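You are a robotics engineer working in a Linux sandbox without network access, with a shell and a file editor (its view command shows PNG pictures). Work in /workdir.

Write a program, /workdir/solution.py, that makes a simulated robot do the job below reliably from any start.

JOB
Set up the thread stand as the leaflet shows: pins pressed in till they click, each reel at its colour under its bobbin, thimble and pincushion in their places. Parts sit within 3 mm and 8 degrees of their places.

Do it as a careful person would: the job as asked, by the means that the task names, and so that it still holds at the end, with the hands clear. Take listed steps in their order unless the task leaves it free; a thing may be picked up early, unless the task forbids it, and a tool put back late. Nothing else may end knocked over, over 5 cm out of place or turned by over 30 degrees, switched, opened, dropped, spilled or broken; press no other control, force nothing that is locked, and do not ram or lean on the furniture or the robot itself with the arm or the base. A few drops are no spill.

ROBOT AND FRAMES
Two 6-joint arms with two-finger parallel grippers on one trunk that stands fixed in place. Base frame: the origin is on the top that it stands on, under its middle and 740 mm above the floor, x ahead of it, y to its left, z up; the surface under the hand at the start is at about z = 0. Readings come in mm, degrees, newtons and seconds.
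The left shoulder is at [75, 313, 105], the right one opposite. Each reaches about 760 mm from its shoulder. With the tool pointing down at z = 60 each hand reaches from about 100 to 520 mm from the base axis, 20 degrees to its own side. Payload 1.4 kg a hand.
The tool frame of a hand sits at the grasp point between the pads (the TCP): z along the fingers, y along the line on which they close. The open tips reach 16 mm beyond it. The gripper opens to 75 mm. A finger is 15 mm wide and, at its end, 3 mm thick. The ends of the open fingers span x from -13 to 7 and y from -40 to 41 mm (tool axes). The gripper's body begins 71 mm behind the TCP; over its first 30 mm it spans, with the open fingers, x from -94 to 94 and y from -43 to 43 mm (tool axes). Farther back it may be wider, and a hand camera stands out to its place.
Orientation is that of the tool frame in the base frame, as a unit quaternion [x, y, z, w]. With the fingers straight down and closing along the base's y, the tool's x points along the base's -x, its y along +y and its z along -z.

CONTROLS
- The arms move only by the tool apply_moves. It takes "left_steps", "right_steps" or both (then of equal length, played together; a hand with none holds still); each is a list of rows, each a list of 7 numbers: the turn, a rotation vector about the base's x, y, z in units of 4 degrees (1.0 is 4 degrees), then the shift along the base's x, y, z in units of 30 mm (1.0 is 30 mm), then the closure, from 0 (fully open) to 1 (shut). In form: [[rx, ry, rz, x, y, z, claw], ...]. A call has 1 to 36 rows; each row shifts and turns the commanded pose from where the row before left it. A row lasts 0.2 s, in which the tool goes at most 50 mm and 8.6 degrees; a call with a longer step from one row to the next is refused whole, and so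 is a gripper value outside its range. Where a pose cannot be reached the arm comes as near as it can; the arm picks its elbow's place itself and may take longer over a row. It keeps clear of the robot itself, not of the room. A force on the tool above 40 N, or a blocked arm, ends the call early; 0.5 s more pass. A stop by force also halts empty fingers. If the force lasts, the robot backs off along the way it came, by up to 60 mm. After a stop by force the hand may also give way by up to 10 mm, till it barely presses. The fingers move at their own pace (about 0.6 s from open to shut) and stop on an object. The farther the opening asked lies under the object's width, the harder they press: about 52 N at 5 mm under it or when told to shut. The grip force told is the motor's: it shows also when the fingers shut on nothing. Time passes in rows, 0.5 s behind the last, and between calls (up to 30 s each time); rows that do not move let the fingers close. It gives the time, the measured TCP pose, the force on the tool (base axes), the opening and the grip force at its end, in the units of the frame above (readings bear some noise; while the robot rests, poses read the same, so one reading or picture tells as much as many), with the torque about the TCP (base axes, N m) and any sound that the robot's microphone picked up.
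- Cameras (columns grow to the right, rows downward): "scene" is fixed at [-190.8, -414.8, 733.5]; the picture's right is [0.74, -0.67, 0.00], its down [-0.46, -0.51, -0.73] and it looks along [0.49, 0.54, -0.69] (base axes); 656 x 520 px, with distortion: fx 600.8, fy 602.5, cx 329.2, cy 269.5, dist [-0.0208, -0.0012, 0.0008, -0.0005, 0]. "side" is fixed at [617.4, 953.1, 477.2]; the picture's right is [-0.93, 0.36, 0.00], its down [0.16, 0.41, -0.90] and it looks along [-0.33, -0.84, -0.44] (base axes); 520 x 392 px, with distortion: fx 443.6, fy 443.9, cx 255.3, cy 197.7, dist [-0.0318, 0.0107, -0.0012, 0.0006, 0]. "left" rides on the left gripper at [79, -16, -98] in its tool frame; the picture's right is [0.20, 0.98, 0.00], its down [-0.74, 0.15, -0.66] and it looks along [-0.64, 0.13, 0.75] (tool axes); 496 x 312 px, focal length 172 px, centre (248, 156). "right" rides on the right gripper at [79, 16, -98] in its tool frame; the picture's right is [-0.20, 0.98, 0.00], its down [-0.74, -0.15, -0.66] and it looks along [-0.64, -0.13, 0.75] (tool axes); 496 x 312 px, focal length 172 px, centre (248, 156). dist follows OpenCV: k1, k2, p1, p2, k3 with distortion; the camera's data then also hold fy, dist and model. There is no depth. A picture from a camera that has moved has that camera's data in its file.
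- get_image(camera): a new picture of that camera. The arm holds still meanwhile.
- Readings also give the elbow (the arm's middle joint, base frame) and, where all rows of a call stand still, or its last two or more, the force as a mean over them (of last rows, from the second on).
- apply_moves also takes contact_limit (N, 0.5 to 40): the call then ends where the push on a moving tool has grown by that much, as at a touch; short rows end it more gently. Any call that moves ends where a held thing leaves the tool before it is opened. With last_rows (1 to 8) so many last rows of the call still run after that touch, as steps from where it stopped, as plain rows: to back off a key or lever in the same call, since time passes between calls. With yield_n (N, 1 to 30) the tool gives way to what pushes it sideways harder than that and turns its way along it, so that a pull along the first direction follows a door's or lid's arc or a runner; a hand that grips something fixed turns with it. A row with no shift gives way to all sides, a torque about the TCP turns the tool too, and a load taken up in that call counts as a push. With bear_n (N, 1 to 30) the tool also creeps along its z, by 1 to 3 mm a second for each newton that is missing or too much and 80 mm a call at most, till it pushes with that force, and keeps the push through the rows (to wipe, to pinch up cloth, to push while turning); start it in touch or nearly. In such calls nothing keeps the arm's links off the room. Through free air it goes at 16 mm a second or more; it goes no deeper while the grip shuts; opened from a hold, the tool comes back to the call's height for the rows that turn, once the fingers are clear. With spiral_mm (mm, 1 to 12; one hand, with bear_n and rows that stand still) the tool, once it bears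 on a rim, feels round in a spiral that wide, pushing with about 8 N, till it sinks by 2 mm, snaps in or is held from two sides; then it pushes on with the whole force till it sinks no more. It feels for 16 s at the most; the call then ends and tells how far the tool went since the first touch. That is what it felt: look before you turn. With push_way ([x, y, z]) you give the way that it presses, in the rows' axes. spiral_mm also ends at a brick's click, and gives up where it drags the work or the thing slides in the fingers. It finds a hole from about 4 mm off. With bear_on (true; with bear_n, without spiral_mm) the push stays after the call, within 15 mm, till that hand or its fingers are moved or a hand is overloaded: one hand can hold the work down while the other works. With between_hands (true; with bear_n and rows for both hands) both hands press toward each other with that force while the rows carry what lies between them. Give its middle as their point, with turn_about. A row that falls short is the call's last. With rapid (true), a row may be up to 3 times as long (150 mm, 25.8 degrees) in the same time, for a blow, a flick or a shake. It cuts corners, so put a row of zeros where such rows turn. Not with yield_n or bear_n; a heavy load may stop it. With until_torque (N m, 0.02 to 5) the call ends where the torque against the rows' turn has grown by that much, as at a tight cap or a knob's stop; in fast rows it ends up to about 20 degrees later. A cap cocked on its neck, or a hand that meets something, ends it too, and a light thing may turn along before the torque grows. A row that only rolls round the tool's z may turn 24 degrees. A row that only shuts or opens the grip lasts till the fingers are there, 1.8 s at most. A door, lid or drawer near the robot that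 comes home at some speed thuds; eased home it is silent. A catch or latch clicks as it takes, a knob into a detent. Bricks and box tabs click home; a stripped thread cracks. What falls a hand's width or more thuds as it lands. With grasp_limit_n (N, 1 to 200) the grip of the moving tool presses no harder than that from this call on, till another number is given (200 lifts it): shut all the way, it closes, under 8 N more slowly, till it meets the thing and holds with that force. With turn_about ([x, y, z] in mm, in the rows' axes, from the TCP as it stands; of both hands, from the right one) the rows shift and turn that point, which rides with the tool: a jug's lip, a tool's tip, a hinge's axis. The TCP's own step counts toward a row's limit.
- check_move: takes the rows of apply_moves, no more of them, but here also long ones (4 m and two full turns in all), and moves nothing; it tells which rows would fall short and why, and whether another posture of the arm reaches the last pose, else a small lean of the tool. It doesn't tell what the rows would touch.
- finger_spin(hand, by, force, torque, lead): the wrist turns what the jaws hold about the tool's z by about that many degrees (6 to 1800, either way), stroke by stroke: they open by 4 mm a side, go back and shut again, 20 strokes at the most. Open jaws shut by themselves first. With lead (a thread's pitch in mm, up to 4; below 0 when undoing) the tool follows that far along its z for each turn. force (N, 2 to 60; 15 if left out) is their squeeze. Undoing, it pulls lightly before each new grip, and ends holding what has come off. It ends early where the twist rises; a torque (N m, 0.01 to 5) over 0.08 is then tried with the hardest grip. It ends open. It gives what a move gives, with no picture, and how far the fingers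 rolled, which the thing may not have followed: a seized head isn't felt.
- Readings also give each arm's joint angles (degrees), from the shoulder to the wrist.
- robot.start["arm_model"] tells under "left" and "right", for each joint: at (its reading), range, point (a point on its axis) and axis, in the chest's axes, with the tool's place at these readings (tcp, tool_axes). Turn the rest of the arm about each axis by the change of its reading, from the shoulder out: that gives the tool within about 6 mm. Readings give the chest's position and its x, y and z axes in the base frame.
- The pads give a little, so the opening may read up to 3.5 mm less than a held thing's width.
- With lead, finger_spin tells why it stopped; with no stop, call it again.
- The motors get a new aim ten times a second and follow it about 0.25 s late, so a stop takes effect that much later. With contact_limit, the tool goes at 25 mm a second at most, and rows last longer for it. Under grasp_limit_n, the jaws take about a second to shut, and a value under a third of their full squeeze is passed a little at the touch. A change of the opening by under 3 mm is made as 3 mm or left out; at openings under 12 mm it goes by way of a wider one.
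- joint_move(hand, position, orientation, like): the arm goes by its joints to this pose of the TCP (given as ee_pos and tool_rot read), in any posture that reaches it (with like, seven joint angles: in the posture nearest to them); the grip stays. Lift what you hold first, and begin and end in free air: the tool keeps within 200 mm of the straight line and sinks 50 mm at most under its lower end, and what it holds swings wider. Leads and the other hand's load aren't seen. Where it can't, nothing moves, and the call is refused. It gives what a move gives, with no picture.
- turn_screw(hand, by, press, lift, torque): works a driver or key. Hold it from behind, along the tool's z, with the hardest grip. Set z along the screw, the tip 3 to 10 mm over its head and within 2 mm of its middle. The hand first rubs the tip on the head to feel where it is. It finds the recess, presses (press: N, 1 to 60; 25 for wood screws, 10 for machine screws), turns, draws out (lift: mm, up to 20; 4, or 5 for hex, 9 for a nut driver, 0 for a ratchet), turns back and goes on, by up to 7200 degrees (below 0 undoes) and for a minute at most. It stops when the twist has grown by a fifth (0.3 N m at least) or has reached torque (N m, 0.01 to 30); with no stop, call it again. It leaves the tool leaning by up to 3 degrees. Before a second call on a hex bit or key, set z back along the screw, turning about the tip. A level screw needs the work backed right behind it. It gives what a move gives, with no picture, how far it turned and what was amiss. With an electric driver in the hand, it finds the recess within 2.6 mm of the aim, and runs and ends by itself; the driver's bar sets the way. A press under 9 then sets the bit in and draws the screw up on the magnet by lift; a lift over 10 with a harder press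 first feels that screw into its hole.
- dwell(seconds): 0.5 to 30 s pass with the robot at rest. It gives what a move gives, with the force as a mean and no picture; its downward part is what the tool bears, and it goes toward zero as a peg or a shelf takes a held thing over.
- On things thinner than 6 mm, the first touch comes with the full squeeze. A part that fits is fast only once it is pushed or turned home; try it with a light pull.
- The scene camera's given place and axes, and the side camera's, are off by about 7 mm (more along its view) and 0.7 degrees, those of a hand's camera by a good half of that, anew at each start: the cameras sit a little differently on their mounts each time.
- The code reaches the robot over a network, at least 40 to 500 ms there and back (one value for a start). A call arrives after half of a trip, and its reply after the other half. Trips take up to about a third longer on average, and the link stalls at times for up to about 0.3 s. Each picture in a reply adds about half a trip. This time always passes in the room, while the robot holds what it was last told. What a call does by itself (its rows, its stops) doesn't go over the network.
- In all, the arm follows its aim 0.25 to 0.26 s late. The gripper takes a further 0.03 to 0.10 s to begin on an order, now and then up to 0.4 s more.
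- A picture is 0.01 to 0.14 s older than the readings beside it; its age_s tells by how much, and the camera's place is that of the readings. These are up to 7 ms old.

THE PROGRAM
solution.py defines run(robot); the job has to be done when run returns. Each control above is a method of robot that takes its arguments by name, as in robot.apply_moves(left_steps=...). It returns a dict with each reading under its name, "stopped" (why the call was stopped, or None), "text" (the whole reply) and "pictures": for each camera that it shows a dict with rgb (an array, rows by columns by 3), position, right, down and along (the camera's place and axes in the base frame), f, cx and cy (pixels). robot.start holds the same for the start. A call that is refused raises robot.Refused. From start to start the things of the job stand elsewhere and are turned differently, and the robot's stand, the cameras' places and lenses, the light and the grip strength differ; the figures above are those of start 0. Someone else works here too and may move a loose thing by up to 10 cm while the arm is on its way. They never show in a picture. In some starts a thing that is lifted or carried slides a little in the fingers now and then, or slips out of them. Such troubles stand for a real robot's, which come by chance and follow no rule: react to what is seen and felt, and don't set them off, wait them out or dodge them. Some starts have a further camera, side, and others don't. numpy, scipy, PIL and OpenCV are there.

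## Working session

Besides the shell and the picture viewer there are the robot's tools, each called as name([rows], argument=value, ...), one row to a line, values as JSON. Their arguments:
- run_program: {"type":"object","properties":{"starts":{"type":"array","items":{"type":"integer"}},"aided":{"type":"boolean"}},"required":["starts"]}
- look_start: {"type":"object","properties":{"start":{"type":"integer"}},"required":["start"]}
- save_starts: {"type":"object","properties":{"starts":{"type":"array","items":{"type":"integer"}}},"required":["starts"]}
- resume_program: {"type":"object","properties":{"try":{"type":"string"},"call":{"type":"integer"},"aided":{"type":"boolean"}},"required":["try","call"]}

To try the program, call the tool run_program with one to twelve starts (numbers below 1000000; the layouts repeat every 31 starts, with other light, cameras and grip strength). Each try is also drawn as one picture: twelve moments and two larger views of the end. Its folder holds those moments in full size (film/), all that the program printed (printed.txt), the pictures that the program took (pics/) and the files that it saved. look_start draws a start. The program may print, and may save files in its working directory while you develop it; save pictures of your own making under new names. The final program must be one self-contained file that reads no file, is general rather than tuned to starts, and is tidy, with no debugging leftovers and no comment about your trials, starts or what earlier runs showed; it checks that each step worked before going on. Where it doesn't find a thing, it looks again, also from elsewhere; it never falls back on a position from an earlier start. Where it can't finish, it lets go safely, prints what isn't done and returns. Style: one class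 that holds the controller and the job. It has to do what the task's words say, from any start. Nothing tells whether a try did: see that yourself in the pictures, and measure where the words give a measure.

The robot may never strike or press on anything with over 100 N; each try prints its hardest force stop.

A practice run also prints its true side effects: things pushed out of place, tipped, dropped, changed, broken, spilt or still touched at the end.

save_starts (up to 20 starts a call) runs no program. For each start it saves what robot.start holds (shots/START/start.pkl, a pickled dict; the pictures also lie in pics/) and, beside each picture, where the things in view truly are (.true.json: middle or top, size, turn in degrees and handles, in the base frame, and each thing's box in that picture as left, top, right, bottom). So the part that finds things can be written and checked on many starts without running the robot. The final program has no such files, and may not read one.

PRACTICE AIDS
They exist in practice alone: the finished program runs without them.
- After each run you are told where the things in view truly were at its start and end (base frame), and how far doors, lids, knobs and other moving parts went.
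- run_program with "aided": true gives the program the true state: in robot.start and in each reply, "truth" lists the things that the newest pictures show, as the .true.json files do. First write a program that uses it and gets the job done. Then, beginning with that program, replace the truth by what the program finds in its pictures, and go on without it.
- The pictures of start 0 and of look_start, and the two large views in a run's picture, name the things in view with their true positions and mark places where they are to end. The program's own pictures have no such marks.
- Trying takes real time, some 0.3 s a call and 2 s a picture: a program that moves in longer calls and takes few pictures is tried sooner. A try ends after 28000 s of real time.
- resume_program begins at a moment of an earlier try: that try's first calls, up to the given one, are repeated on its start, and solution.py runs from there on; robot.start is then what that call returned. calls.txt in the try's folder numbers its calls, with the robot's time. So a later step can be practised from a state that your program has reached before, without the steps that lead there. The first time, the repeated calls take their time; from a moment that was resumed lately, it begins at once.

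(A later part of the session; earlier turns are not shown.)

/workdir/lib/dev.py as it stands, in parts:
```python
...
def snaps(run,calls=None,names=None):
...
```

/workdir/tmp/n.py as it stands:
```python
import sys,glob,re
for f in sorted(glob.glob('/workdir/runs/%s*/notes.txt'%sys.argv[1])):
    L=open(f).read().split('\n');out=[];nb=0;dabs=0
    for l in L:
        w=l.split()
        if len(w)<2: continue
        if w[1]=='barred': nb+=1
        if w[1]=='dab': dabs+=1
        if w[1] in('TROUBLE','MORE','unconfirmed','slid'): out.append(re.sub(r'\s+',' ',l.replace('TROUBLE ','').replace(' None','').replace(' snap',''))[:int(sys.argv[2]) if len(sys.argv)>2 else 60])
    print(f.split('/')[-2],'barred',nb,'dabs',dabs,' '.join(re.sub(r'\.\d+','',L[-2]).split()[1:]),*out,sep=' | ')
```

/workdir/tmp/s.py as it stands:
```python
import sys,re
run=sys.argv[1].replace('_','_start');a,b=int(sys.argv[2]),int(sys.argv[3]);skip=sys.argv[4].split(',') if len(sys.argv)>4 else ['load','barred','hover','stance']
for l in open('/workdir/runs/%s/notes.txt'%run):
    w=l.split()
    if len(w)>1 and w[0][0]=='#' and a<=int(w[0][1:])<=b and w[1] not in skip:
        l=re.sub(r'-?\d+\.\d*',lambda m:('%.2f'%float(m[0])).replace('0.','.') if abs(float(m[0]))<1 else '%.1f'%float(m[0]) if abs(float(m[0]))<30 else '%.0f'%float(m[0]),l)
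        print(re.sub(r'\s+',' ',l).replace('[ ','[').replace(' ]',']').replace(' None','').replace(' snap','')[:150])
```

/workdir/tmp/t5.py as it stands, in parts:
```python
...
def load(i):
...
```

run_program(starts=[300,301,302,303,304,305,306,307,308,309])

```text
start 300: the program ran to its end; ended at 3003 s after 1456 calls; force stops 0; side effects: ts thimble is still touched; picture: runs/048_start300/film.png
truly, at the start (base frame, mm): thread stand middle [243.0, 172.0, 24.0], turned 104.0 degrees; red cotton reel middle [461.0, 377.0, 21.0], turned -176.0 degrees; red wound bobbin middle [-14.0, -173.0, 6.0], turned -127.0 degrees; yellow cotton reel middle [294.0, 413.0, 21.0], turned 83.0 degrees; yellow wound bobbin middle [356.0, -200.0, 6.0], turned 32.0 degrees; green cotton reel middle [412.0, 526.0, 21.0], turned -164.0 degrees; green wound bobbin middle [111.0, -75.0, 6.0], turned 77.0 degrees; blue cotton reel middle [239.0, 356.0, 21.0], turned -22.0 degrees; blue wound bobbin middle [205.0, -167.0, 6.0], turned 110.0 degrees; purple cotton reel middle [325.0, 358.0, 21.0], turned -99.0 degrees; purple wound bobbin middle [222.0, -84.0, 6.0], turned -107.0 degrees; pink cotton reel middle [237.0, 573.0, 21.0], turned 50.0 degrees; pink wound bobbin middle [166.0, -54.0, 6.0], turned -157.0 degrees; steel thimble middle [137.0, 353.0, 11.0], turned -91.0 degrees; red pincushion middle [153.0, 436.0, 19.0], turned -97.0 degrees; brass reel pin middle [321.0, -30.0, 48.0], turned -105.0 degrees
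truly, at the end (base frame, mm): thread stand middle [243.0, 172.0, 24.0], turned 104.0 degrees; red cotton reel middle [302.0, 78.0, 47.0], turned 150.0 degrees; red wound bobbin middle [301.0, 78.0, 74.0], turned -42.0 degrees; yellow cotton reel middle [286.0, 142.0, 47.0], turned 38.0 degrees; yellow wound bobbin middle [286.0, 141.0, 74.0], turned 17.0 degrees; green cotton reel middle [269.0, 205.0, 47.0], turned 142.0 degrees; green wound bobbin middle [269.0, 205.0, 74.0], turned 137.0 degrees; blue cotton reel middle [229.0, 61.0, 71.0], turned -104.0 degrees; blue wound bobbin middle [230.0, 60.0, 98.0], turned 139.0 degrees; purple cotton reel middle [214.0, 124.0, 71.0], turned -157.0 degrees; purple wound bobbin middle [215.0, 123.0, 98.0], turned -82.0 degrees; pink cotton reel middle [197.0, 185.0, 71.0], turned -31.0 degrees; pink wound bobbin middle [197.0, 186.0, 98.0], turned -127.0 degrees; steel thimble middle [103.0, 347.0, 11.0], turned -69.0 degrees; red pincushion middle [183.0, 257.0, 57.0], turned -174.0 degrees; brass reel pin middle [270.0, 204.0, 50.0], turned -67.0 degrees
Not done: the thimble: it left the fingers

start 301: the program ran to its end; ended at 1299 s after 702 calls; force stops 0; side effects: none; picture: runs/048_start301/film.png
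truly, at the start (base frame, mm): thread stand middle [287.0, 234.0, 24.0], turned -31.0 degrees; red cotton reel middle [432.0, 467.0, 21.0], turned 1.0 degrees; red wound bobbin middle [144.0, -198.0, 6.0], turned 45.0 degrees; yellow cotton reel middle [306.0, 497.0, 21.0], turned -138.0 degrees; yellow wound bobbin middle [430.0, -128.0, 6.0], turned -166.0 degrees; green cotton reel middle [413.0, 521.0, 21.0], turned -23.0 degrees; green wound bobbin middle [236.0, 66.0, 6.0], turned -73.0 degrees; blue cotton reel middle [310.0, 438.0, 21.0], turned -67.0 degrees; blue wound bobbin middle [204.0, 11.0, 6.0], turned -4.0 degrees; purple cotton reel middle [368.0, 458.0, 21.0], turned -74.0 degrees; purple wound bobbin middle [84.0, -41.0, 6.0], turned 91.0 degrees; pink cotton reel middle [402.0, 577.0, 21.0], turned 70.0 degrees; pink wound bobbin middle [275.0, -48.0, 6.0], turned -90.0 degrees; steel thimble middle [171.0, 449.0, 11.0], turned -94.0 degrees; red pincushion middle [173.0, 532.0, 19.0], turned -123.0 degrees; brass reel pin middle [331.0, 27.0, 48.0], turned -88.0 degrees
truly, at the end (base frame, mm): thread stand middle [287.0, 234.0, 24.0], turned -31.0 degrees; red cotton reel middle [180.0, 260.0, 47.0], turned 0.0 degrees; red wound bobbin middle [179.0, 259.0, 74.0], turned 109.0 degrees; yellow cotton reel middle [235.0, 226.0, 47.0], turned 154.0 degrees; yellow wound bobbin middle [236.0, 225.0, 74.0], turned -112.0 degrees; green cotton reel middle [291.0, 193.0, 47.0], turned -138.0 degrees; green wound bobbin middle [291.0, 192.0, 74.0], turned -43.0 degrees; blue cotton reel middle [218.0, 322.0, 71.0], turned -77.0 degrees; blue wound bobbin middle [218.0, 322.0, 98.0], turned 64.0 degrees; purple cotton reel middle [273.0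, 289.0, 71.0], turned -103.0 degrees; purple wound bobbin middle [273.0, 289.0, 98.0], turned 166.0 degrees; pink cotton reel middle [328.0, 255.0, 71.0], turned 24.0 degrees; pink wound bobbin middle [328.0, 255.0, 98.0], turned -26.0 degrees; steel thimble middle [351.0, 151.0, 35.0], turned 93.0 degrees; red pincushion middle [390.0, 215.0, 57.0], turned -139.0 degrees; brass reel pin middle [180.0, 260.0, 50.0], turned -34.0 degrees

start 302: the program ran to its end; ended at 1594 s after 856 calls; force stops 0; side effects: none; picture: runs/048_start302/film.png
truly, at the start (base frame, mm): thread stand middle [281.0, -156.0, 24.0], turned -176.0 degrees; red cotton reel middle [420.0, -14.0, 21.0], turned -173.0 degrees; red wound bobbin middle [167.0, -512.0, 6.0], turned -116.0 degrees; yellow cotton reel middle [415.0, 92.0, 21.0], turned -81.0 degrees; yellow wound bobbin middle [211.0, -463.0, 6.0], turned -115.0 degrees; green cotton reel middle [380.0, 180.0, 21.0], turned 8.0 degrees; green wound bobbin middle [265.0, -361.0, 6.0], turned -85.0 degrees; blue cotton reel middle [290.0, -25.0, 21.0], turned -88.0 degrees; blue wound bobbin middle [196.0, -371.0, 6.0], turned -69.0 degrees; purple cotton reel middle [308.0, 64.0, 21.0], turned 110.0 degrees; purple wound bobbin middle [133.0, -398.0, 6.0], turned 150.0 degrees; pink cotton reel middle [171.0, 180.0, 21.0], turned 50.0 degrees; pink wound bobbin middle [232.0, -323.0, 6.0], turned 96.0 degrees; steel thimble middle [97.0, -113.0, 11.0], turned -93.0 degrees; red pincushion middle [224.0, 79.0, 19.0], turned -109.0 degrees; brass reel pin middle [336.0, -442.0, 48.0], turned -86.0 degrees
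truly, at the end (base frame, mm): thread stand middle [281.0, -156.0, 24.0], turned -176.0 degrees; red cotton reel middle [382.0, -116.0, 47.0], turned -171.0 degrees; red wound bobbin middle [382.0, -116.0, 74.0], turned -60.0 degrees; yellow cotton reel middle [319.0, -120.0, 47.0], turned -112.0 degrees; yellow wound bobbin middle [318.0, -120.0, 74.0], turned -35.0 degrees; green cotton reel middle [254.0, -124.0, 47.0], turned -43.0 degrees; green wound bobbin middle [254.0, -125.0, 74.0], turned -34.0 degrees; blue cotton reel middle [387.0, -189.0, 71.0], turned -128.0 degrees; blue wound bobbin middle [387.0, -189.0, 98.0], turned -3.0 degrees; purple cotton reel middle [324.0, -193.0, 71.0], turned 78.0 degrees; purple wound bobbin middle [323.0, -193.0, 98.0], turned -171.0 degrees; pink cotton reel middle [258.0, -197.0, 71.0], turned 12.0 degrees; pink wound bobbin middle [257.0, -197.0, 98.0], turned 159.0 degrees; steel thimble middle [182.0, -125.0, 35.0], turned -95.0 degrees; red pincushion middle [187.0, -199.0, 57.0], turned -110.0 degrees; brass reel pin middle [324.0, -193.0, 73.0], turned -25.0 degrees

start 303: the program ran to its end; ended at 1171 s after 711 calls; force stops 0; side effects: none; picture: runs/048_start303/film.png
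truly, at the start (base frame, mm): thread stand middle [283.0, 235.0, 24.0], turned -91.0 degrees; red cotton reel middle [536.0, 498.0, 21.0], turned -125.0 degrees; red wound bobbin middle [143.0, -84.0, 6.0], turned -43.0 degrees; yellow cotton reel middle [423.0, 446.0, 21.0], turned 12.0 degrees; yellow wound bobbin middle [178.0, -129.0, 6.0], turned -86.0 degrees; green cotton reel middle [356.0, 686.0, 21.0], turned -32.0 degrees; green wound bobbin middle [274.0, -57.0, 6.0], turned -74.0 degrees; blue cotton reel middle [219.0, 460.0, 21.0], turned 78.0 degrees; blue wound bobbin middle [165.0, 86.0, 6.0], turned -67.0 degrees; purple cotton reel middle [422.0, 312.0, 21.0], turned 162.0 degrees; purple wound bobbin middle [114.0, -41.0, 6.0], turned -15.0 degrees; pink cotton reel middle [229.0, 535.0, 21.0], turned -97.0 degrees; pink wound bobbin middle [398.0, 116.0, 6.0], turned -163.0 degrees; steel thimble middle [284.0, 438.0, 11.0], turned 9.0 degrees; red pincushion middle [110.0, 434.0, 19.0], turned -102.0 degrees; brass reel pin middle [379.0, 57.0, 48.0], turned -93.0 degrees
truly, at the end (base frame, mm): thread stand middle [283.0, 235.0, 24.0], turned -91.0 degrees; red cotton reel middle [249.0, 339.0, 47.0], turned -118.0 degrees; red wound bobbin middle [248.0, 339.0, 74.0], turned 52.0 degrees; yellow cotton reel middle [248.0, 275.0, 47.0], turned -17.0 degrees; yellow wound bobbin middle [248.0, 275.0, 74.0], turned -17.0 degrees; green cotton reel middle [248.0, 211.0, 47.0], turned -91.0 degrees; green wound bobbin middle [248.0, 211.0, 74.0], turned -41.0 degrees; blue cotton reel middle [324.0, 339.0, 71.0], turned 41.0 degrees; blue wound bobbin middle [323.0, 340.0, 98.0], turned 9.0 degrees; purple cotton reel middle [322.0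, 274.0, 71.0], turned 163.0 degrees; purple wound bobbin middle [322.0, 274.0, 98.0], turned 71.0 degrees; pink cotton reel middle [323.0, 209.0, 71.0], turned -161.0 degrees; pink wound bobbin middle [324.0, 209.0, 98.0], turned 175.0 degrees; steel thimble middle [243.0, 139.0, 35.0], turned -35.0 degrees; red pincushion middle [319.0, 138.0, 57.0], turned 145.0 degrees; brass reel pin middle [250.0, 340.0, 50.0], turned -33.0 degrees

start 304: the program ran to its end; ended at 1491 s after 902 calls; force stops 0; side effects: none; picture: runs/048_start304/film.png
truly, at the start (base frame, mm): thread stand middle [312.0, 190.0, 24.0], turned 150.0 degrees; red cotton reel middle [349.0, 470.0, 21.0], turned -118.0 degrees; red wound bobbin middle [129.0, -157.0, 6.0], turned -20.0 degrees; yellow cotton reel middle [297.0, 485.0, 21.0], turned -99.0 degrees; yellow wound bobbin middle [273.0, -236.0, 6.0], turned -85.0 degrees; green cotton reel middle [444.0, 522.0, 21.0], turned 96.0 degrees; green wound bobbin middle [127.0, 63.0, 6.0], turned -71.0 degrees; blue cotton reel middle [195.0, 361.0, 21.0], turned -172.0 degrees; blue wound bobbin middle [266.0, -29.0, 6.0], turned 37.0 degrees; purple cotton reel middle [403.0, 412.0, 21.0], turned -131.0 degrees; purple wound bobbin middle [202.0, -29.0, 6.0], turned -160.0 degrees; pink cotton reel middle [274.0, 609.0, 21.0], turned -6.0 degrees; pink wound bobbin middle [286.0, 19.0, 6.0], turned -134.0 degrees; steel thimble middle [127.0, 255.0, 11.0], turned -95.0 degrees; red pincushion middle [234.0, 480.0, 19.0], turned -56.0 degrees; brass reel pin middle [384.0, -54.0, 48.0], turned -77.0 degrees
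truly, at the end (base frame, mm): thread stand middle [312.0, 190.0, 24.0], turned 150.0 degrees; red cotton reel middle [420.0, 165.0, 47.0], turned -133.0 degrees; red wound bobbin middle [420.0, 167.0, 74.0], turned 63.0 degrees; yellow cotton reel middle [363.0, 198.0, 47.0], turned -116.0 degrees; yellow wound bobbin middle [364.0, 198.0, 74.0], turned -23.0 degrees; green cotton reel middle [307.0, 232.0, 47.0], turned 82.0 degrees; green wound bobbin middle [307.0, 232.0, 74.0], turned -4.0 degrees; blue cotton reel middle [383.0, 102.0, 71.0], turned 95.0 degrees; blue wound bobbin middle [382.0, 103.0, 98.0], turned 75.0 degrees; purple cotton reel middle [327.0, 136.0, 71.0], turned 177.0 degrees; purple wound bobbin middle [326.0, 135.0, 98.0], turned -129.0 degrees; pink cotton reel middle [271.0, 168.0, 71.0], turned -104.0 degrees; pink wound bobbin middle [269.0, 168.0, 98.0], turned -118.0 degrees; steel thimble middle [249.0, 271.0, 35.0], turned -38.0 degrees; red pincushion middle [211.0, 207.0, 57.0], turned -154.0 degrees; brass reel pin middle [420.0, 166.0, 50.0], turned -54.0 degrees

start 305: the program ran to its end; ended at 1106 s after 673 calls; force stops 0; side effects: none; picture: runs/048_start305/film.png
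truly, at the start (base frame, mm): thread stand middle [294.0, -196.0, 24.0], turned 175.0 degrees; red cotton reel middle [464.0, 44.0, 21.0], turned 152.0 degrees; red wound bobbin middle [66.0, -498.0, 6.0], turned 135.0 degrees; yellow cotton reel middle [217.0, 77.0, 21.0], turned -91.0 degrees; yellow wound bobbin middle [277.0, -506.0, 6.0], turned -18.0 degrees; green cotton reel middle [418.0, 210.0, 21.0], turned 121.0 degrees; green wound bobbin middle [197.0, -333.0, 6.0], turned 23.0 degrees; blue cotton reel middle [288.0, 5.0, 21.0], turned 100.0 degrees; blue wound bobbin middle [203.0, -459.0, 6.0], turned 133.0 degrees; purple cotton reel middle [394.0, -15.0, 21.0], turned -80.0 degrees; purple wound bobbin middle [266.0, -571.0, 6.0], turned -171.0 degrees; pink cotton reel middle [384.0, 84.0, 21.0], turned -120.0 degrees; pink wound bobbin middle [290.0, -333.0, 6.0], turned -61.0 degrees; steel thimble middle [211.0, -27.0, 11.0], turned -115.0 degrees; red pincushion middle [104.0, 4.0, 19.0], turned -79.0 degrees; brass reel pin middle [345.0, -333.0, 48.0], turned -86.0 degrees
truly, at the end (base frame, mm): thread stand middle [294.0, -196.0, 24.0], turned 175.0 degrees; red cotton reel middle [401.0, -172.0, 47.0], turned 159.0 degrees; red wound bobbin middle [400.0, -172.0, 74.0], turned -101.0 degrees; yellow cotton reel middle [337.0, -166.0, 47.0], turned -112.0 degrees; yellow wound bobbin middle [337.0, -166.0, 74.0], turned 50.0 degrees; green cotton reel middle [273.0, -161.0, 47.0], turned 71.0 degrees; green wound bobbin middle [271.0, -161.0, 74.0], turned 91.0 degrees; blue cotton reel middle [395.0, -245.0, 71.0], turned 55.0 degrees; blue wound bobbin middle [395.0, -245.0, 98.0], turned -168.0 degrees; purple cotton reel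 middle [330.0, -239.0, 71.0], turned -102.0 degrees; purple wound bobbin middle [330.0, -239.0, 98.0], turned -103.0 degrees; pink cotton reel middle [265.0, -234.0, 71.0], turned -166.0 degrees; pink wound bobbin middle [266.0, -234.0, 98.0], turned -52.0 degrees; steel thimble middle [201.0, -150.0, 35.0], turned -129.0 degrees; red pincushion middle [194.0, -224.0, 57.0], turned -89.0 degrees; brass reel pin middle [401.0, -171.0, 50.0], turned -64.0 degrees

start 306: the program ran to its end; ended at 1261 s after 766 calls; force stops 0; side effects: none; picture: runs/048_start306/film.png
truly, at the start (base frame, mm): thread stand middle [331.0, 214.0, 24.0], turned -150.0 degrees; red cotton reel middle [484.0, 572.0, 21.0], turned 30.0 degrees; red wound bobbin middle [250.0, -218.0, 6.0], turned -95.0 degrees; yellow cotton reel middle [397.0, 535.0, 21.0], turned -152.0 degrees; yellow wound bobbin middle [233.0, -131.0, 6.0], turned 10.0 degrees; green cotton reel middle [472.0, 650.0, 21.0], turned 43.0 degrees; green wound bobbin middle [134.0, 132.0, 6.0], turned 90.0 degrees; blue cotton reel middle [207.0, 439.0, 21.0], turned -140.0 degrees; blue wound bobbin middle [327.0, 27.0, 6.0], turned -86.0 degrees; purple cotton reel middle [445.0, 478.0, 21.0], turned 95.0 degrees; purple wound bobbin middle [62.0, 54.0, 6.0], turned -8.0 degrees; pink cotton reel middle [243.0, 555.0, 21.0], turned 94.0 degrees; pink wound bobbin middle [259.0, 22.0, 6.0], turned -68.0 degrees; steel thimble middle [141.0, 392.0, 11.0], turned 59.0 degrees; red pincushion middle [133.0, 514.0, 19.0], turned -98.0 degrees; brass reel pin middle [410.0, 23.0, 48.0], turned -106.0 degrees
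truly, at the end (base frame, mm): thread stand middle [331.0, 214.0, 24.0], turned -150.0 degrees; red cotton reel middle [405.0, 295.0, 47.0], turned -37.0 degrees; red wound bobbin middle [405.0, 296.0, 74.0], turned -50.0 degrees; yellow cotton reel middle [348.0, 263.0, 47.0], turned 118.0 degrees; yellow wound bobbin middle [348.0, 263.0, 74.0], turned 70.0 degrees; green cotton reel middle [293.0, 231.0, 47.0], turned -40.0 degrees; green wound bobbin middle [293.0, 231.0, 74.0], turned 127.0 degrees; blue cotton reel middle [442.0, 231.0, 71.0], turned 163.0 degrees; blue wound bobbin middle [442.0, 232.0, 98.0], turned -48.0 degrees; purple cotton reel middle [386.0, 200.0, 71.0], turned 58.0 degrees; purple wound bobbin middle [385.0, 199.0, 98.0], turned 31.0 degrees; pink cotton reel middle [329.0, 166.0, 71.0], turned 10.0 degrees; pink wound bobbin middle [330.0, 166.0, 98.0], turned -44.0 degrees; steel thimble middle [229.0, 199.0, 35.0], turned -105.0 degrees; red pincushion middle [265.0, 133.0, 57.0], turned 120.0 degrees; brass reel pin middle [406.0, 295.0, 50.0], turned -78.0 degrees

start 307: the program ran to its end; ended at 1479 s after 828 calls; force stops 0; side effects: none; picture: runs/048_start307/film.png
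truly, at the start (base frame, mm): thread stand middle [276.0, 178.0, 24.0], turned -81.0 degrees; red cotton reel middle [450.0, 437.0, 21.0], turned 37.0 degrees; red wound bobbin middle [61.0, -88.0, 6.0], turned -138.0 degrees; yellow cotton reel middle [323.0, 457.0, 21.0], turned -67.0 degrees; yellow wound bobbin middle [198.0, -173.0, 6.0], turned -127.0 degrees; green cotton reel middle [399.0, 537.0, 21.0], turned -115.0 degrees; green wound bobbin middle [102.0, 106.0, 6.0], turned -112.0 degrees; blue cotton reel middle [293.0, 387.0, 21.0], turned 75.0 degrees; blue wound bobbin middle [354.0, -25.0, 6.0], turned -76.0 degrees; purple cotton reel middle [468.0, 316.0, 21.0], turned -139.0 degrees; purple wound bobbin middle [217.0, -22.0, 6.0], turned 88.0 degrees; pink cotton reel middle [257.0, 554.0, 21.0], turned -111.0 degrees; pink wound bobbin middle [178.0, -11.0, 6.0], turned -79.0 degrees; steel thimble middle [148.0, 239.0, 11.0], turned -31.0 degrees; red pincushion middle [246.0, 495.0, 19.0], turned -92.0 degrees; brass reel pin middle [347.0, -114.0, 48.0], turned -74.0 degrees
truly, at the end (base frame, mm): thread stand middle [276.0, 177.0, 24.0], turned -81.0 degrees; red cotton reel middle [227.0, 275.0, 47.0], turned 13.0 degrees; red wound bobbin middle [225.0, 275.0, 74.0], turned -28.0 degrees; yellow cotton reel middle [236.0, 212.0, 47.0], turned -92.0 degrees; yellow wound bobbin middle [236.0, 211.0, 74.0], turned -74.0 degrees; green cotton reel middle [246.0, 147.0, 47.0], turned -152.0 degrees; green wound bobbin middle [247.0, 148.0, 74.0], turned -77.0 degrees; blue cotton reel middle [300.0, 287.0, 71.0], turned 53.0 degrees; blue wound bobbin middle [301.0, 288.0, 98.0], turned -27.0 degrees; purple cotton reel middle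 [310.0, 223.0, 71.0], turned -155.0 degrees; purple wound bobbin middle [309.0, 223.0, 98.0], turned 126.0 degrees; pink cotton reel middle [319.0, 159.0, 71.0], turned 167.0 degrees; pink wound bobbin middle [319.0, 159.0, 98.0], turned -33.0 degrees; steel thimble middle [253.0, 76.0, 35.0], turned 36.0 degrees; red pincushion middle [328.0, 88.0, 57.0], turned -151.0 degrees; brass reel pin middle [226.0, 276.0, 50.0], turned -4.0 degrees

start 308: the program ran to its end; ended at 1556 s after 843 calls; force stops 0; side effects: none; picture: runs/048_start308/film.png
truly, at the start (base frame, mm): thread stand middle [322.0, -169.0, 24.0], turned 29.0 degrees; red cotton reel middle [317.0, 32.0, 21.0], turned -158.0 degrees; red wound bobbin middle [464.0, -566.0, 6.0], turned 124.0 degrees; yellow cotton reel middle [237.0, 32.0, 21.0], turned 45.0 degrees; yellow wound bobbin middle [681.0, -364.0, 6.0], turned -100.0 degrees; green cotton reel middle [159.0, 258.0, 21.0], turned -90.0 degrees; green wound bobbin middle [371.0, -394.0, 6.0], turned -73.0 degrees; blue cotton reel middle [150.0, -71.0, 21.0], turned 140.0 degrees; blue wound bobbin middle [499.0, -266.0, 6.0], turned -176.0 degrees; purple cotton reel middle [338.0, 94.0, 21.0], turned -68.0 degrees; purple wound bobbin middle [265.0, -409.0, 6.0], turned 56.0 degrees; pink cotton reel middle [222.0, 119.0, 21.0], turned -15.0 degrees; pink wound bobbin middle [335.0, -367.0, 6.0], turned -46.0 degrees; steel thimble middle [95.0, -17.0, 11.0], turned -5.0 degrees; red pincushion middle [89.0, -152.0, 19.0], turned -21.0 degrees; brass reel pin middle [513.0, -204.0, 48.0], turned -38.0 degrees
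truly, at the end (base frame, mm): thread stand middle [322.0, -169.0, 24.0], turned 29.0 degrees; red cotton reel middle [247.0, -249.0, 47.0], turned 133.0 degrees; red wound bobbin middle [247.0, -249.0, 74.0], turned -173.0 degrees; yellow cotton reel middle [305.0, -217.0, 47.0], turned -38.0 degrees; yellow wound bobbin middle [304.0, -218.0, 74.0], turned -39.0 degrees; green cotton reel middle [361.0, -187.0, 47.0], turned -172.0 degrees; green wound bobbin middle [361.0, -187.0, 74.0], turned -30.0 degrees; blue cotton reel middle [212.0, -185.0, 71.0], turned 111.0 degrees; blue wound bobbin middle [212.0, -184.0, 98.0], turned -106.0 degrees; purple cotton reel middle [268.0, -153.0, 71.0], turned -88.0 degrees; purple wound bobbin middle [268.0, -153.0, 98.0], turned 123.0 degrees; pink cotton reel middle [325.0, -121.0, 71.0], turned -58.0 degrees; pink wound bobbin middle [325.0, -122.0, 98.0], turned -8.0 degrees; steel thimble middle [426.0, -155.0, 35.0], turned -129.0 degrees; red pincushion middle [390.0, -89.0, 57.0], turned -88.0 degrees; brass reel pin middle [247.0, -249.0, 50.0], turned -87.0 degrees

start 309: the program ran to its end; ended at 1223 s after 695 calls; force stops 0; side effects: none; picture: runs/048_start309/film.png
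truly, at the start (base frame, mm): thread stand middle [351.0, 81.0, 24.0], turned -68.0 degrees; red cotton reel middle [436.0, 406.0, 21.0], turned -115.0 degrees; red wound bobbin middle [57.0, -129.0, 6.0], turned 71.0 degrees; yellow cotton reel middle [333.0, 363.0, 21.0], turned 74.0 degrees; yellow wound bobbin middle [273.0, -276.0, 6.0], turned 9.0 degrees; green cotton reel middle [347.0, 448.0, 21.0], turned -124.0 degrees; green wound bobbin middle [196.0, -109.0, 6.0], turned 95.0 degrees; blue cotton reel middle [276.0, 338.0, 21.0], turned -81.0 degrees; blue wound bobbin middle [149.0, -65.0, 6.0], turned -174.0 degrees; purple cotton reel middle [486.0, 276.0, 21.0], turned -127.0 degrees; purple wound bobbin middle [180.0, -177.0, 6.0], turned -111.0 degrees; pink cotton reel middle [244.0, 387.0, 21.0], turned 86.0 degrees; pink wound bobbin middle [191.0, -37.0, 6.0], turned -135.0 degrees; steel thimble middle [308.0, 278.0, 11.0], turned -108.0 degrees; red pincushion middle [157.0, 267.0, 19.0], turned -112.0 degrees; brass reel pin middle [353.0, -142.0, 48.0], turned -105.0 degrees
truly, at the end (base frame, mm): thread stand middle [351.0, 81.0, 24.0], turned -68.0 degrees; red wound bobbin middle [279.0, 166.0, 74.0], turned 146.0 degrees; yellow cotton reel middle [305.0, 106.0, 47.0], turned 74.0 degrees; yellow wound bobbin middle [306.0, 104.0, 74.0], turned 61.0 degrees; green cotton reel middle [331.0, 45.0, 47.0], turned -138.0 degrees; green wound bobbin middle [330.0, 45.0, 74.0], turned 93.0 degrees; blue cotton reel middle [349.0, 194.0, 71.0], turned -111.0 degrees; blue wound bobbin middle [349.0, 193.0, 98.0], turned -122.0 degrees; purple cotton reel middle [374.0, 133.0, 71.0], turned -149.0 degrees; purple wound bobbin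 middle [373.0, 134.0, 98.0], turned -66.0 degrees; pink cotton reel middle [398.0, 74.0, 71.0], turned 16.0 degrees; pink wound bobbin middle [397.0, 74.0, 98.0], turned -106.0 degrees; steel thimble middle [353.0, -24.0, 35.0], turned -101.0 degrees; red pincushion middle [422.0, 4.0, 57.0], turned 83.0 degrees; brass reel pin middle [280.0, 166.0, 50.0], turned -68.0 degrees; brass reel pin middle [305.0, 105.0, 50.0], turned -68.0 degrees
```

```bash
cd /workdir && python tmp/n.py 048 60 | cut -c1-420; echo; n=$(grep -n "plan the thimble" runs/048_start300/notes.txt | head -1 | cut -d'#' -f2 | cut -d' ' -f1); python tmp/s.py 048_300 $n 1500 ways,stance,barred 2>&1 | cut -c1-160 | head -70
```

```text
048_start300 | barred | 0 | dabs | 21 | real 1963 cpu 268 MB 240 | #430 slid [ 0.85 0. 35.11] [-0.17 0. -0.99] [-2.69 0.28 32.7 | #693 RuntimeError('it is not where it was seen') | #731 RuntimeError('it is not where it was seen') | #741 RuntimeError('it is not where it was seen') | #782 RuntimeError('it is not where it was seen') | #822 RuntimeError('it is not where it was seen') | #863 RuntimeError('it is not where 
048_start301 | barred | 2 | dabs | 20 | real 1174 cpu 96 MB 224 | #125 RuntimeError('the left arm finds no clear way') | #193 RuntimeError('the left arm finds no clear way')
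048_start302 | barred | 3 | dabs | 24 | real 1321 cpu 116 MB 251 | #481 RuntimeError('it left the fingers') stopped in row 9 (r | #606 RuntimeError('it left the fingers') stopped in row 14 (
048_start303 | barred | 0 | dabs | 20 | real 1093 cpu 101 MB 218 | #293 slid [ 9.73 0. 35.52] [-0.34 0. -0.94] [ 9.96 0.59 38.6 | #505 slid [ 1.75 0. 23.71] [-0.18 0. -0.98] [ 0.26 0.34 21.3
048_start304 | barred | 15 | dabs | 25 | real 1286 cpu 168 MB 226 | #805 RuntimeError('the fingers do not get to it') | #826 slid [15.63 0.1 21.85] [-0.78 0.01 -0.63] [15.55 0.76 1
048_start305 | barred | 0 | dabs | 20 | real 1030 cpu 103 MB 220
048_start306 | barred | 2 | dabs | 24 | real 1187 cpu 124 MB 221 | #616 RuntimeError('the left arm fell short')
048_start307 | barred | 26 | dabs | 25 | real 1254 cpu 129 MB 227 | #279 RuntimeError('the left arm finds no clear way')
048_start308 | barred | 2 | dabs | 20 | real 1252 cpu 112 MB 224 | #99 RuntimeError('the right arm finds no clear way')  | #197 RuntimeError('the right arm finds no clear way') | #446 RuntimeError('the camera does not see past it') | #586 RuntimeError('it has been moved')
048_start309 | barred | 0 | dabs | 21 | real 1090 cpu 105 MB 218

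#690 plan the thimble .41 left [.04 -.17 -.98] [.00 .00 1.0] 34 [411 238 .00] [.00 .00 1.0] 
#693 take 23.0 2 [.14 -.51 -.28] 
#693 TROUBLE RuntimeError('it is not where it was seen') 
#726 plan the thimble .46 left [.41 -.11 -.91] [.00 .00 1.0] 34 [410 238 .00] [.00 .00 1.0] 
#731 take 23.0 2 [.12 -.19 1.8] 
#731 TROUBLE RuntimeError('it is not where it was seen') 
#738 plan the thimble .68 left [.04 .17 -.98] [.00 .00 1.0] 34 [410 238 .00] [.00 .00 1.0] 
#741 take 23.0 2 [-1.1 -.10 -1.4] 
#741 TROUBLE RuntimeError('it is not where it was seen') 
#778 plan the thimble 1.2 left [-.04 -.08 -1.0] [.00 .00 1.0] 34 [410 238 .00] [.00 .00 1.0] 
#782 take 23.0 2 [.05 -.44 .68] 
#782 TROUBLE RuntimeError('it is not where it was seen') 
#819 plan the thimble 1.8 left [.30 .30 -.91] [.00 .00 1.0] 34 [410 238 .00] [.00 .00 1.0] 
#822 take 23.0 2 [.26 -.30 -.88] 
#822 TROUBLE RuntimeError('it is not where it was seen') 
#859 plan the thimble 2.0 left [.07 -.16 -.98] [.00 .00 1.0] 34 [410 238 .00] [.00 .00 1.0] 
#863 take 23.0 2 [.46 -.05 .67] 
#863 TROUBLE RuntimeError('it is not where it was seen') 
#891 plan the thimble 2.9 left [.30 -.30 -.91] [.00 .00 1.0] 34 [410 238 .00] [.00 .00 1.0] 
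#898 take 23.0 2 [-.43 -.01 -1.1] 
#898 TROUBLE RuntimeError('it is not where it was seen') 
#989 plan the thimble 3.6 left [.04 .34 -.94] [.00 .00 1.0] 34 [410 238 .00] [.00 .00 1.0] 
#993 take 23.0 2 [-.15 -.30 1.8] 
#993 TROUBLE RuntimeError('it is not where it was seen') 
#998 plan the pincushion 6.1 left [.03 .08 -1.0] [.00 .00 1.0] 57 [153 439 .00] [.00 .00 1.0] 
#1004 take 29.0 0 [.20 -.59 .99] 
#1006 take 0 0 [.17 1.4 .93] 
#1009 take 0 0 [-.33 .50 -.12] 
#1010 shut 40 
#1012 load [.10 .38 -.43 -.47 -.56 .04] .89 
#1015 load [.15 .49 -.58 .29 -.29 -.04] .73 
#1019 load [.21 .47 -.74 -.06 -.08 -.03] .79 
#1019 hover [.00 .00 .00] [-.82 .91 13.6] [.98 -.66 57] 0 
#1024 load [.24 .21 -.84 -.72 .09 -.00] .86 
#1024 hover [.00 .00 .00] [-.38 .45 14.2] [.21 -.70 57] 0 
#1025 dab [.33 .37 2.7] [.70, .00, -.60] 
#1026 down [.69 .14 .37] [.70, -1.6, 1.6] 
#1026 seated [.69 .14 .37] [-.99 .13 -.09] 104 
#1029 placed the pincushion 0 
#1029 confirm the pincushion [.34 .09 .00] 1.1 
#1033 plan the thimble 5.0 left [.07 -.57 -.82] [.00 .00 1.0] 34 [410 238 .00] [.00 .00 1.0] 
#1038 take 23.0 2 [1.3 -.91 -.62] 
#1038 TROUBLE RuntimeError('it is not where it was seen') 
#1066 plan the thimble 5.1 left [.24 .24 -.94] [.00 .00 1.0] 34 [411 238 .00] [.00 .00 1.0] 
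#1073 take 23.0 2 [-.35 -.47 -.67] 
#1073 TROUBLE RuntimeError('it is not where it was seen') 
#1111 plan the thimble 5.2 left [.07 .57 -.82] [.00 .00 1.0] 34 [411 238 .00] [.00 .00 1.0] 
#1114 take 23.0 2 [.61 -1.0 .04] 
#1114 TROUBLE RuntimeError('it is not where it was seen') 
#1142 plan the thimble 5.4 left [-.04 -.34 -.94] [.00 .00 1.0] 34 [411 238 .00] [.00 .00 1.0] 
#1148 take 23.0 2 [-.04 .12 -.10] 
#1148 TROUBLE RuntimeError('it is not where it was seen') 
#1186 plan the thimble 6.9 left [.33 .09 -.94] [-1.2 -.31 1.0] 28 [411 238 .00] [.00 .00 1.0] 
#1191 take 23.0 2 [-.48 .37 -1.3] 
#1191 TROUBLE RuntimeError('it is not where it was seen') 
#1230 plan the thimble 7.1 right [.33 .67 -.66] [-.20 -.40 1.0] 32 [411 238 .00] [.00 .00 1.0] 
#1239 take 23.0 2 [-.22 -.78 -.37] 
#1239 TROUBLE RuntimeError('it is not where it was seen') 
#1319 plan the thimble 7.3 left [-.04 .17 -.98] [.00 .00 1.0] 34 [411 238 .00] [.00 .00 1.0] 
#1324 take 23.0 2 [-.16 -.41 -.16] 
#1324 TROUBLE RuntimeError('it is not where it was seen') 
#1427 track the thimble [137 357 14.7] 2 3.1 [137 356 9.9] [.00 -.00 1.0] 
#1427 track the thimble [133 358 15.8] 2 3.1 [137 356 9.9] [.00 -.00 1.0] 
#1427 track the thimble [293 206 36] 2 .90 [303 228 47] [.98 .15 -.14] 
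#1427 track the thimble [134 358 15.4] 2 3.2 [137 356 9.9] [.00 -.00 1.0] 
#1427 track the thimble [134 359 16.0] 2 3.1 [137 356 9.9] [.00 -.00 1.0] 
#1427 track the thimble [267 218 62] 2 0 [267 227 57] [-.96 -.29 -.00] 
#1427 track the thimble [284 204 53] 2 0 [293 210 31] [-.11 .99 -.00] 
#1427 track the thimble [202 15.8 51] 0 0 [201 17.3 53] [.99 .12 .00] 
#1431 plan the thimble .76 left [-.09 -.15 -.98] [.00 .00 1.0] 34 [137 356 .00] [.00 .00 1.0] 
```

View /workdir/runs/048_start300/film.png

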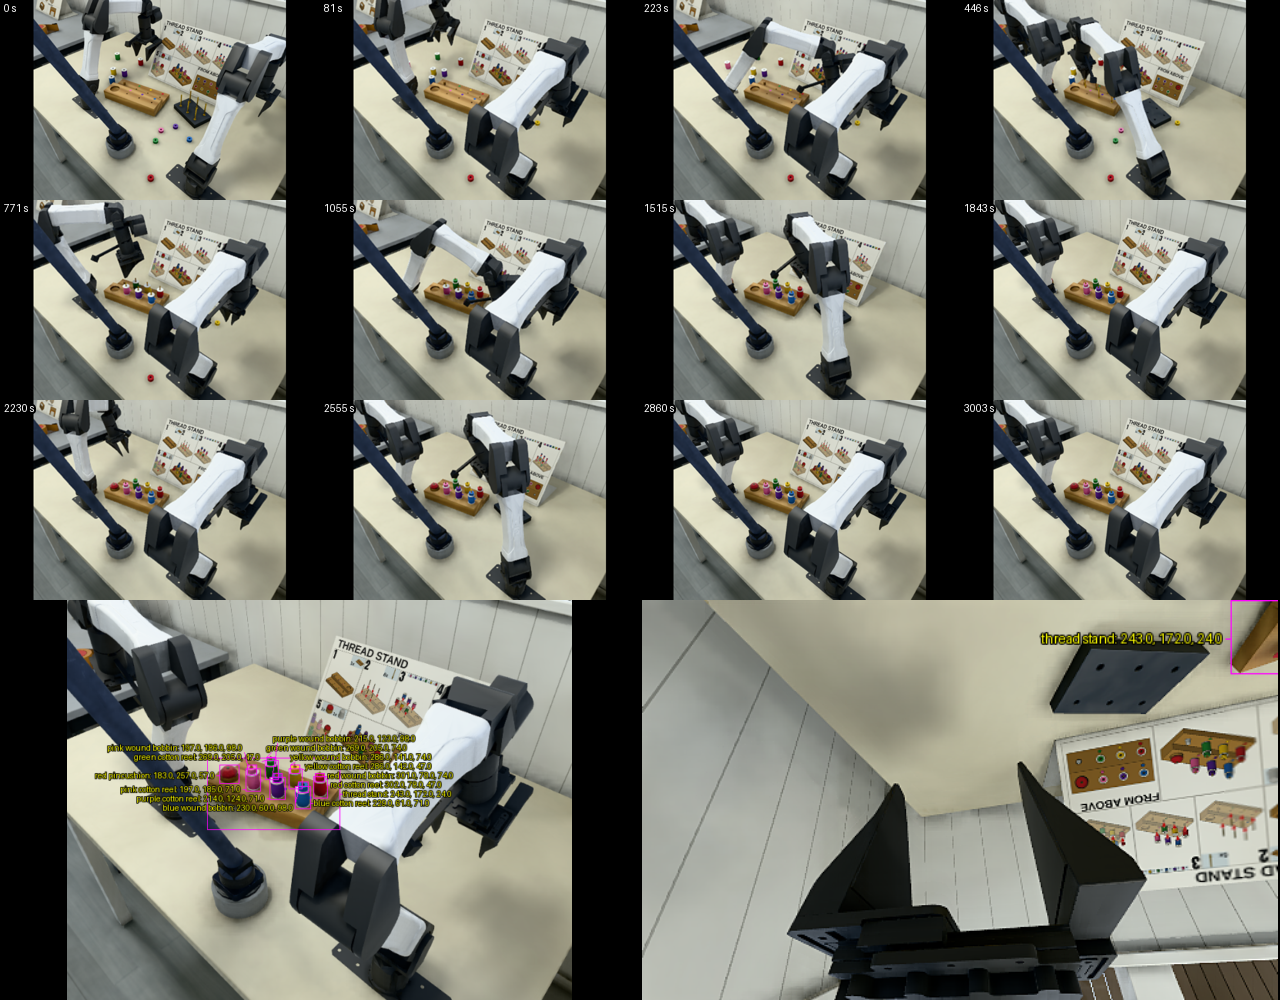

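```bash
cd /workdir && python tmp/s.py 048_300 1431 1500 ways,stance,barred 2>&1 | cut -c1-220 | head -20; cat lib/dev.py | head -30; python - <<'E'
import sys;sys.path[:0]=['/workdir/lib']
import pickle,numpy as np
from dev import *
f=open('runs/048_start300/snaps.pkl','rb');last=None
while True:
    try: n,name,p,d,_=pickle.load(f)
    except EOFError: break
    t=d['thimble'];s=(t.own.known,tuple(d['state'][t.own.slot][:2].round(-1)),t.misses,t.fallen)
    if s!=last and n<790: print('after',prev if last else None,s,t.sightings)
    last=s;prev=(n,name)
E
```

```text
#1431 plan the thimble .76 left [-.09 -.15 -.98] [.00 .00 1.0] 34 [137 356 .00] [.00 .00 1.0] 
#1437 take 23.0 0 [.74 .04 -.09] 
#1439 take 0 0 [.54 .14 .86] 
#1440 shut 17.2 
#1441 TROUBLE RuntimeError('it left the fingers') 
#1444 confirm red bobbin [.00 .00 .00] 5.0 
#1448 confirm red bobbin [.08 -.26 .00] 1.3 
#1448 confirm yellow bobbin [.45 .09 .00] 1.2 
#1448 confirm green bobbin [-.42 .37 .00] 1.2 
#1448 confirm blue bobbin [.33 -.29 .00] 1.1 
#1448 confirm purple bobbin [.24 .19 .00] 5.0 
#1451 confirm purple bobbin [1.7 .23 .00] 1.1 
#1451 confirm pink bobbin [-.19 .63 .00] 1.0 
#1451 confirm the pincushion [.05 .13 .00] 5.0 
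#1454 confirm the pincushion [-1.4 .69 .00] 1.1 
#1456 real 1964 cpu 268 MB 240 
import sys,glob,pickle,json,time,os
sys.path[:0]=['/workdir/lib','/workdir/tmp']
def source(): return ''.join(open(f).read() for f in sorted(glob.glob('/workdir/src/[0-9]*.py')))
if not os.path.exists('/workdir/tmp/sol.py') or open('/workdir/tmp/sol.py').read()!=source(): open('/workdir/tmp/sol%d'%os.getpid(),'w').write(source());os.replace('/workdir/tmp/sol%d'%os.getpid(),'/workdir/tmp/sol.py')
from sol import *
from cam import show
from tr import truth
np.set_printoptions(precision=2,suppress=True,linewidth=170)
def poly(im,px,s,col,o=(0,0)):
    px=px[np.isfinite(px[:,0])]
    if len(px)>2: cv2.polylines(im,[np.round(cv2.convexHull(((px-o+.5)*s-.5).astype(np.float32))*16).astype(np.int32)],True,col,1,cv2.LINE_AA,4)
def draw(J,v,s=1,box=None,solids=True):
    im=np.clip(v.image,0,255).astype(np.uint8);m=v.arms.copy()
    for f in v.fingers.values(): m|=f
    o=np.array(box[:2] if box else (0,0))
    if box: im=im[box[1]:box[3],box[0]:box[2]];m=m[box[1]:box[3],box[0]:box[2]]
    im=cv2.resize(im,None,fx=s,fy=s,interpolation=cv2.INTER_CUBIC);m=cv2.resize(m,im.shape[1::-1],interpolation=cv2.INTER_NEAREST)
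    cv2.drawContours(im,cv2.findContours(m,cv2.RETR_LIST,cv2.CHAIN_APPROX_NONE)[0],-1,(255,128,0),1)
    if solids:
      for ow,so in zip(*J.solids(J.parts)): poly(im,project(v,prism_corners(so)),s,(0,200,255),o)
    for t in J.things:
        if t.frame.known or t.hand:
            seen=any(t is u for u in getattr(v,'seen',[]))
            for _,_,px in J.outline(v,t,*J.pose_of(t)): poly(im,px,s,(0,255,0) if seen else (255,0,255) if t.hand else (255,0,0),o)
    return im
def tname(t): return {'reel':f'{t.colour} cotton reel','bobbin':f'{t.colour} wound bobbin','pincushion':'red pincushion','thimble':'steel thimble'}.get(t.kind)
def rundir(n): return '/workdir/runs/'+(n if 'start' in n else n.replace('_','_start'))
def snaps(run,calls=None,names=None):
    d=rundir(run)
    files=sorted([f for f in glob.glob(d+'/pics/*.png') if not os.path.basename(f).startswith('000_')],key=lambda f:int(os.path.basename(f).split('_')[0]))
after None (False, (np.float64(0.0), np.float64(0.0)), 0, False) 0
after (37, 'left') (True, (np.float64(140.0), np.float64(350.0)), 0, False) 0
after (57, 'right') (True, (np.float64(410.0), np.float64(240.0)), 0, False) 0
after (60, 'right') (True, (np.float64(410.0), np.float64(250.0)), 1, False) 0
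after (66, 'right') (True, (np.float64(420.0), np.float64(250.0)), 0, False) 1
after (73, 'right') (True, (np.float64(420.0), np.float64(240.0)), 0, False) 2
after (76, 'scene') (True, (np.float64(410.0), np.float64(240.0)), 0, False) 2
after (98, 'left') (True, (np.float64(410.0), np.float64(240.0)), 1, False) 2
after (105, 'left') (True, (np.float64(410.0), np.float64(240.0)), 2, False) 2
after (110, 'left') (True, (np.float64(410.0), np.float64(240.0)), 3, False) 2
after (117, 'left') (True, (np.float64(410.0), np.float64(240.0)), 4, False) 2
after (140, 'left') (True, (np.float64(410.0), np.float64(240.0)), 5, False) 2
after (147, 'left') (True, (np.float64(410.0), np.float64(240.0)), 6, False) 2
after (169, 'left') (True, (np.float64(410.0), np.float64(240.0)), 7, False) 2
after (177, 'left') (True, (np.float64(410.0), np.float64(240.0)), 8, False) 2
after (181, 'left') (True, (np.float64(410.0), np.float64(240.0)), 9, False) 2
after (188, 'left') (True, (np.float64(410.0), np.float64(240.0)), 10, False) 2
after (194, 'right') (True, (np.float64(410.0), np.float64(240.0)), 11, False) 2
after (197, 'right') (True, (np.float64(410.0), np.float64(240.0)), 0, False) 3
after (199, 'right') (True, (np.float64(410.0), np.float64(240.0)), 1, False) 3
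after (202, 'right') (True, (np.float64(410.0), np.float64(240.0)), 0, False) 4
after (223, 'right') (True, (np.float64(410.0), np.float64(240.0)), 1, False) 5
after (227, 'right') (True, (np.float64(410.0), np.float64(240.0)), 2, False) 5
after (230, 'right') (True, (np.float64(410.0), np.float64(240.0)), 0, False) 6
after (233, 'right') (True, (np.float64(410.0), np.float64(240.0)), 1, False) 6
after (240, 'right') (True, (np.float64(410.0), np.float64(240.0)), 2, False) 6
after (244, 'right') (True, (np.float64(410.0), np.float64(240.0)), 3, False) 6
after (251, 'right') (True, (np.float64(410.0), np.float64(240.0)), 4, False) 6
after (256, 'right') (True, (np.float64(410.0), np.float64(240.0)), 5, False) 6
after (264, 'right') (True, (np.float64(410.0), np.float64(240.0)), 6, False) 6
after (267, 'right') (True, (np.float64(410.0), np.float64(240.0)), 7, False) 6
after (271, 'right') (True, (np.float64(410.0), np.float64(240.0)), 8, False) 6
after (276, 'right') (True, (np.float64(410.0), np.float64(240.0)), 9, False) 6
after (288, 'right') (True, (np.float64(410.0), np.float64(240.0)), 10, False) 6
after (291, 'right') (True, (np.float64(410.0), np.float64(240.0)), 11, False) 6
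after (298, 'right') (True, (np.float64(410.0), np.float64(240.0)), 12, False) 6
after (332, 'left') (True, (np.float64(410.0), np.float64(240.0)), 13, False) 6
after (336, 'left') (True, (np.float64(410.0), np.float64(240.0)), 14, False) 6
after (340, 'left') (True, (np.float64(410.0), np.float64(240.0)), 15, False) 6
after (342, 'left') (True, (np.float64(410.0), np.float64(240.0)), 16, False) 6
after (348, 'left') (True, (np.float64(410.0), np.float64(240.0)), 0, False) 7
after (353, 'left') (True, (np.float64(410.0), np.float64(240.0)), 1, False) 7
after (356, 'left') (True, (np.float64(410.0), np.float64(240.0)), 2, False) 7
after (372, 'left') (True, (np.float64(410.0), np.float64(240.0)), 3, False) 7
after (376, 'left') (True, (np.float64(410.0), np.float64(240.0)), 4, False) 7
after (382, 'left') (True, (np.float64(410.0), np.float64(240.0)), 0, False) 8
after (386, 'left') (True, (np.float64(410.0), np.float64(240.0)), 1, False) 8
after (389, 'left') (True, (np.float64(410.0), np.float64(240.0)), 2, False) 8
after (400, 'left') (True, (np.float64(410.0), np.float64(240.0)), 3, False) 8
after (409, 'left') (True, (np.float64(410.0), np.float64(240.0)), 4, False) 8
after (412, 'left') (True, (np.float64(410.0), np.float64(240.0)), 5, False) 8
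after (419, 'left') (True, (np.float64(410.0), np.float64(240.0)), 6, False) 8
after (425, 'left') (True, (np.float64(410.0), np.float64(240.0)), 0, False) 9
after (438, 'left') (True, (np.float64(410.0), np.float64(240.0)), 1, False) 11
after (441, 'left') (True, (np.float64(410.0), np.float64(240.0)), 2, False) 11
after (461, 'left') (True, (np.float64(410.0), np.float64(240.0)), 0, False) 12
after (465, 'left') (True, (np.float64(410.0), np.float64(240.0)), 1, False) 12
after (468, 'left') (True, (np.float64(410.0), np.float64(240.0)), 0, False) 13
after (475, 'left') (True, (np.float64(410.0), np.float64(240.0)), 1, False) 14
after (516, 'left') (True, (np.float64(410.0), np.float64(240.0)), 2, False) 14
after (519, 'left') (True, (np.float64(410.0), np.float64(240.0)), 0, False) 15
after (522, 'left') (True, (np.float64(410.0), np.float64(240.0)), 1, False) 15
after (525, 'left') (True, (np.float64(410.0), np.float64(240.0)), 0, False) 16
after (528, 'left') (True, (np.float64(410.0), np.float64(240.0)), 1, False) 16
after (546, 'right') (True, (np.float64(410.0), np.float64(240.0)), 2, False) 16
after (549, 'right') (True, (np.float64(410.0), np.float64(240.0)), 3, False) 16
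after (555, 'right') (True, (np.float64(410.0), np.float64(240.0)), 4, False) 16
after (579, 'left') (True, (np.float64(410.0), np.float64(240.0)), 0, False) 17
after (585, 'left') (True, (np.float64(410.0), np.float64(240.0)), 1, False) 17
after (588, 'left') (True, (np.float64(410.0), np.float64(240.0)), 2, False) 17
after (605, 'right') (True, (np.float64(410.0), np.float64(240.0)), 0, False) 18
after (641, 'left') (True, (np.float64(410.0), np.float64(240.0)), 1, False) 21
after (647, 'left') (True, (np.float64(410.0), np.float64(240.0)), 2, False) 21
after (650, 'left') (True, (np.float64(410.0), np.float64(240.0)), 3, False) 21
after (654, 'left') (True, (np.float64(410.0), np.float64(240.0)), 0, False) 22
after (657, 'left') (True, (np.float64(410.0), np.float64(240.0)), 1, False) 22
after (673, 'left') (True, (np.float64(410.0), np.float64(240.0)), 0, False) 23
after (691, 'left') (True, (np.float64(410.0), np.float64(240.0)), 1, False) 27
after (693, 'left') (True, (np.float64(410.0), np.float64(240.0)), 2, False) 27
after (710, 'right') (True, (np.float64(410.0), np.float64(240.0)), 3, False) 27
after (721, 'scene') (True, (np.float64(410.0), np.float64(240.0)), 4, False) 27
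after (722, 'side') (True, (np.float64(410.0), np.float64(240.0)), 0, False) 27
after (727, 'left') (True, (np.float64(410.0), np.float64(240.0)), 1, False) 27
after (731, 'left') (True, (np.float64(410.0), np.float64(240.0)), 2, False) 27
after (735, 'left') (True, (np.float64(410.0), np.float64(240.0)), 0, False) 28
after (739, 'left') (True, (np.float64(410.0), np.float64(240.0)), 1, False) 28
after (741, 'left') (True, (np.float64(410.0), np.float64(240.0)), 2, False) 28
after (758, 'right') (True, (np.float64(410.0), np.float64(240.0)), 3, False) 28
after (769, 'scene') (True, (np.float64(410.0), np.float64(240.0)), 4, False) 28
after (774, 'left') (True, (np.float64(410.0), np.float64(240.0)), 0, False) 29
after (779, 'left') (True, (np.float64(410.0), np.float64(240.0)), 1, False) 29
after (782, 'left') (True, (np.float64(410.0), np.float64(240.0)), 2, False) 29
```

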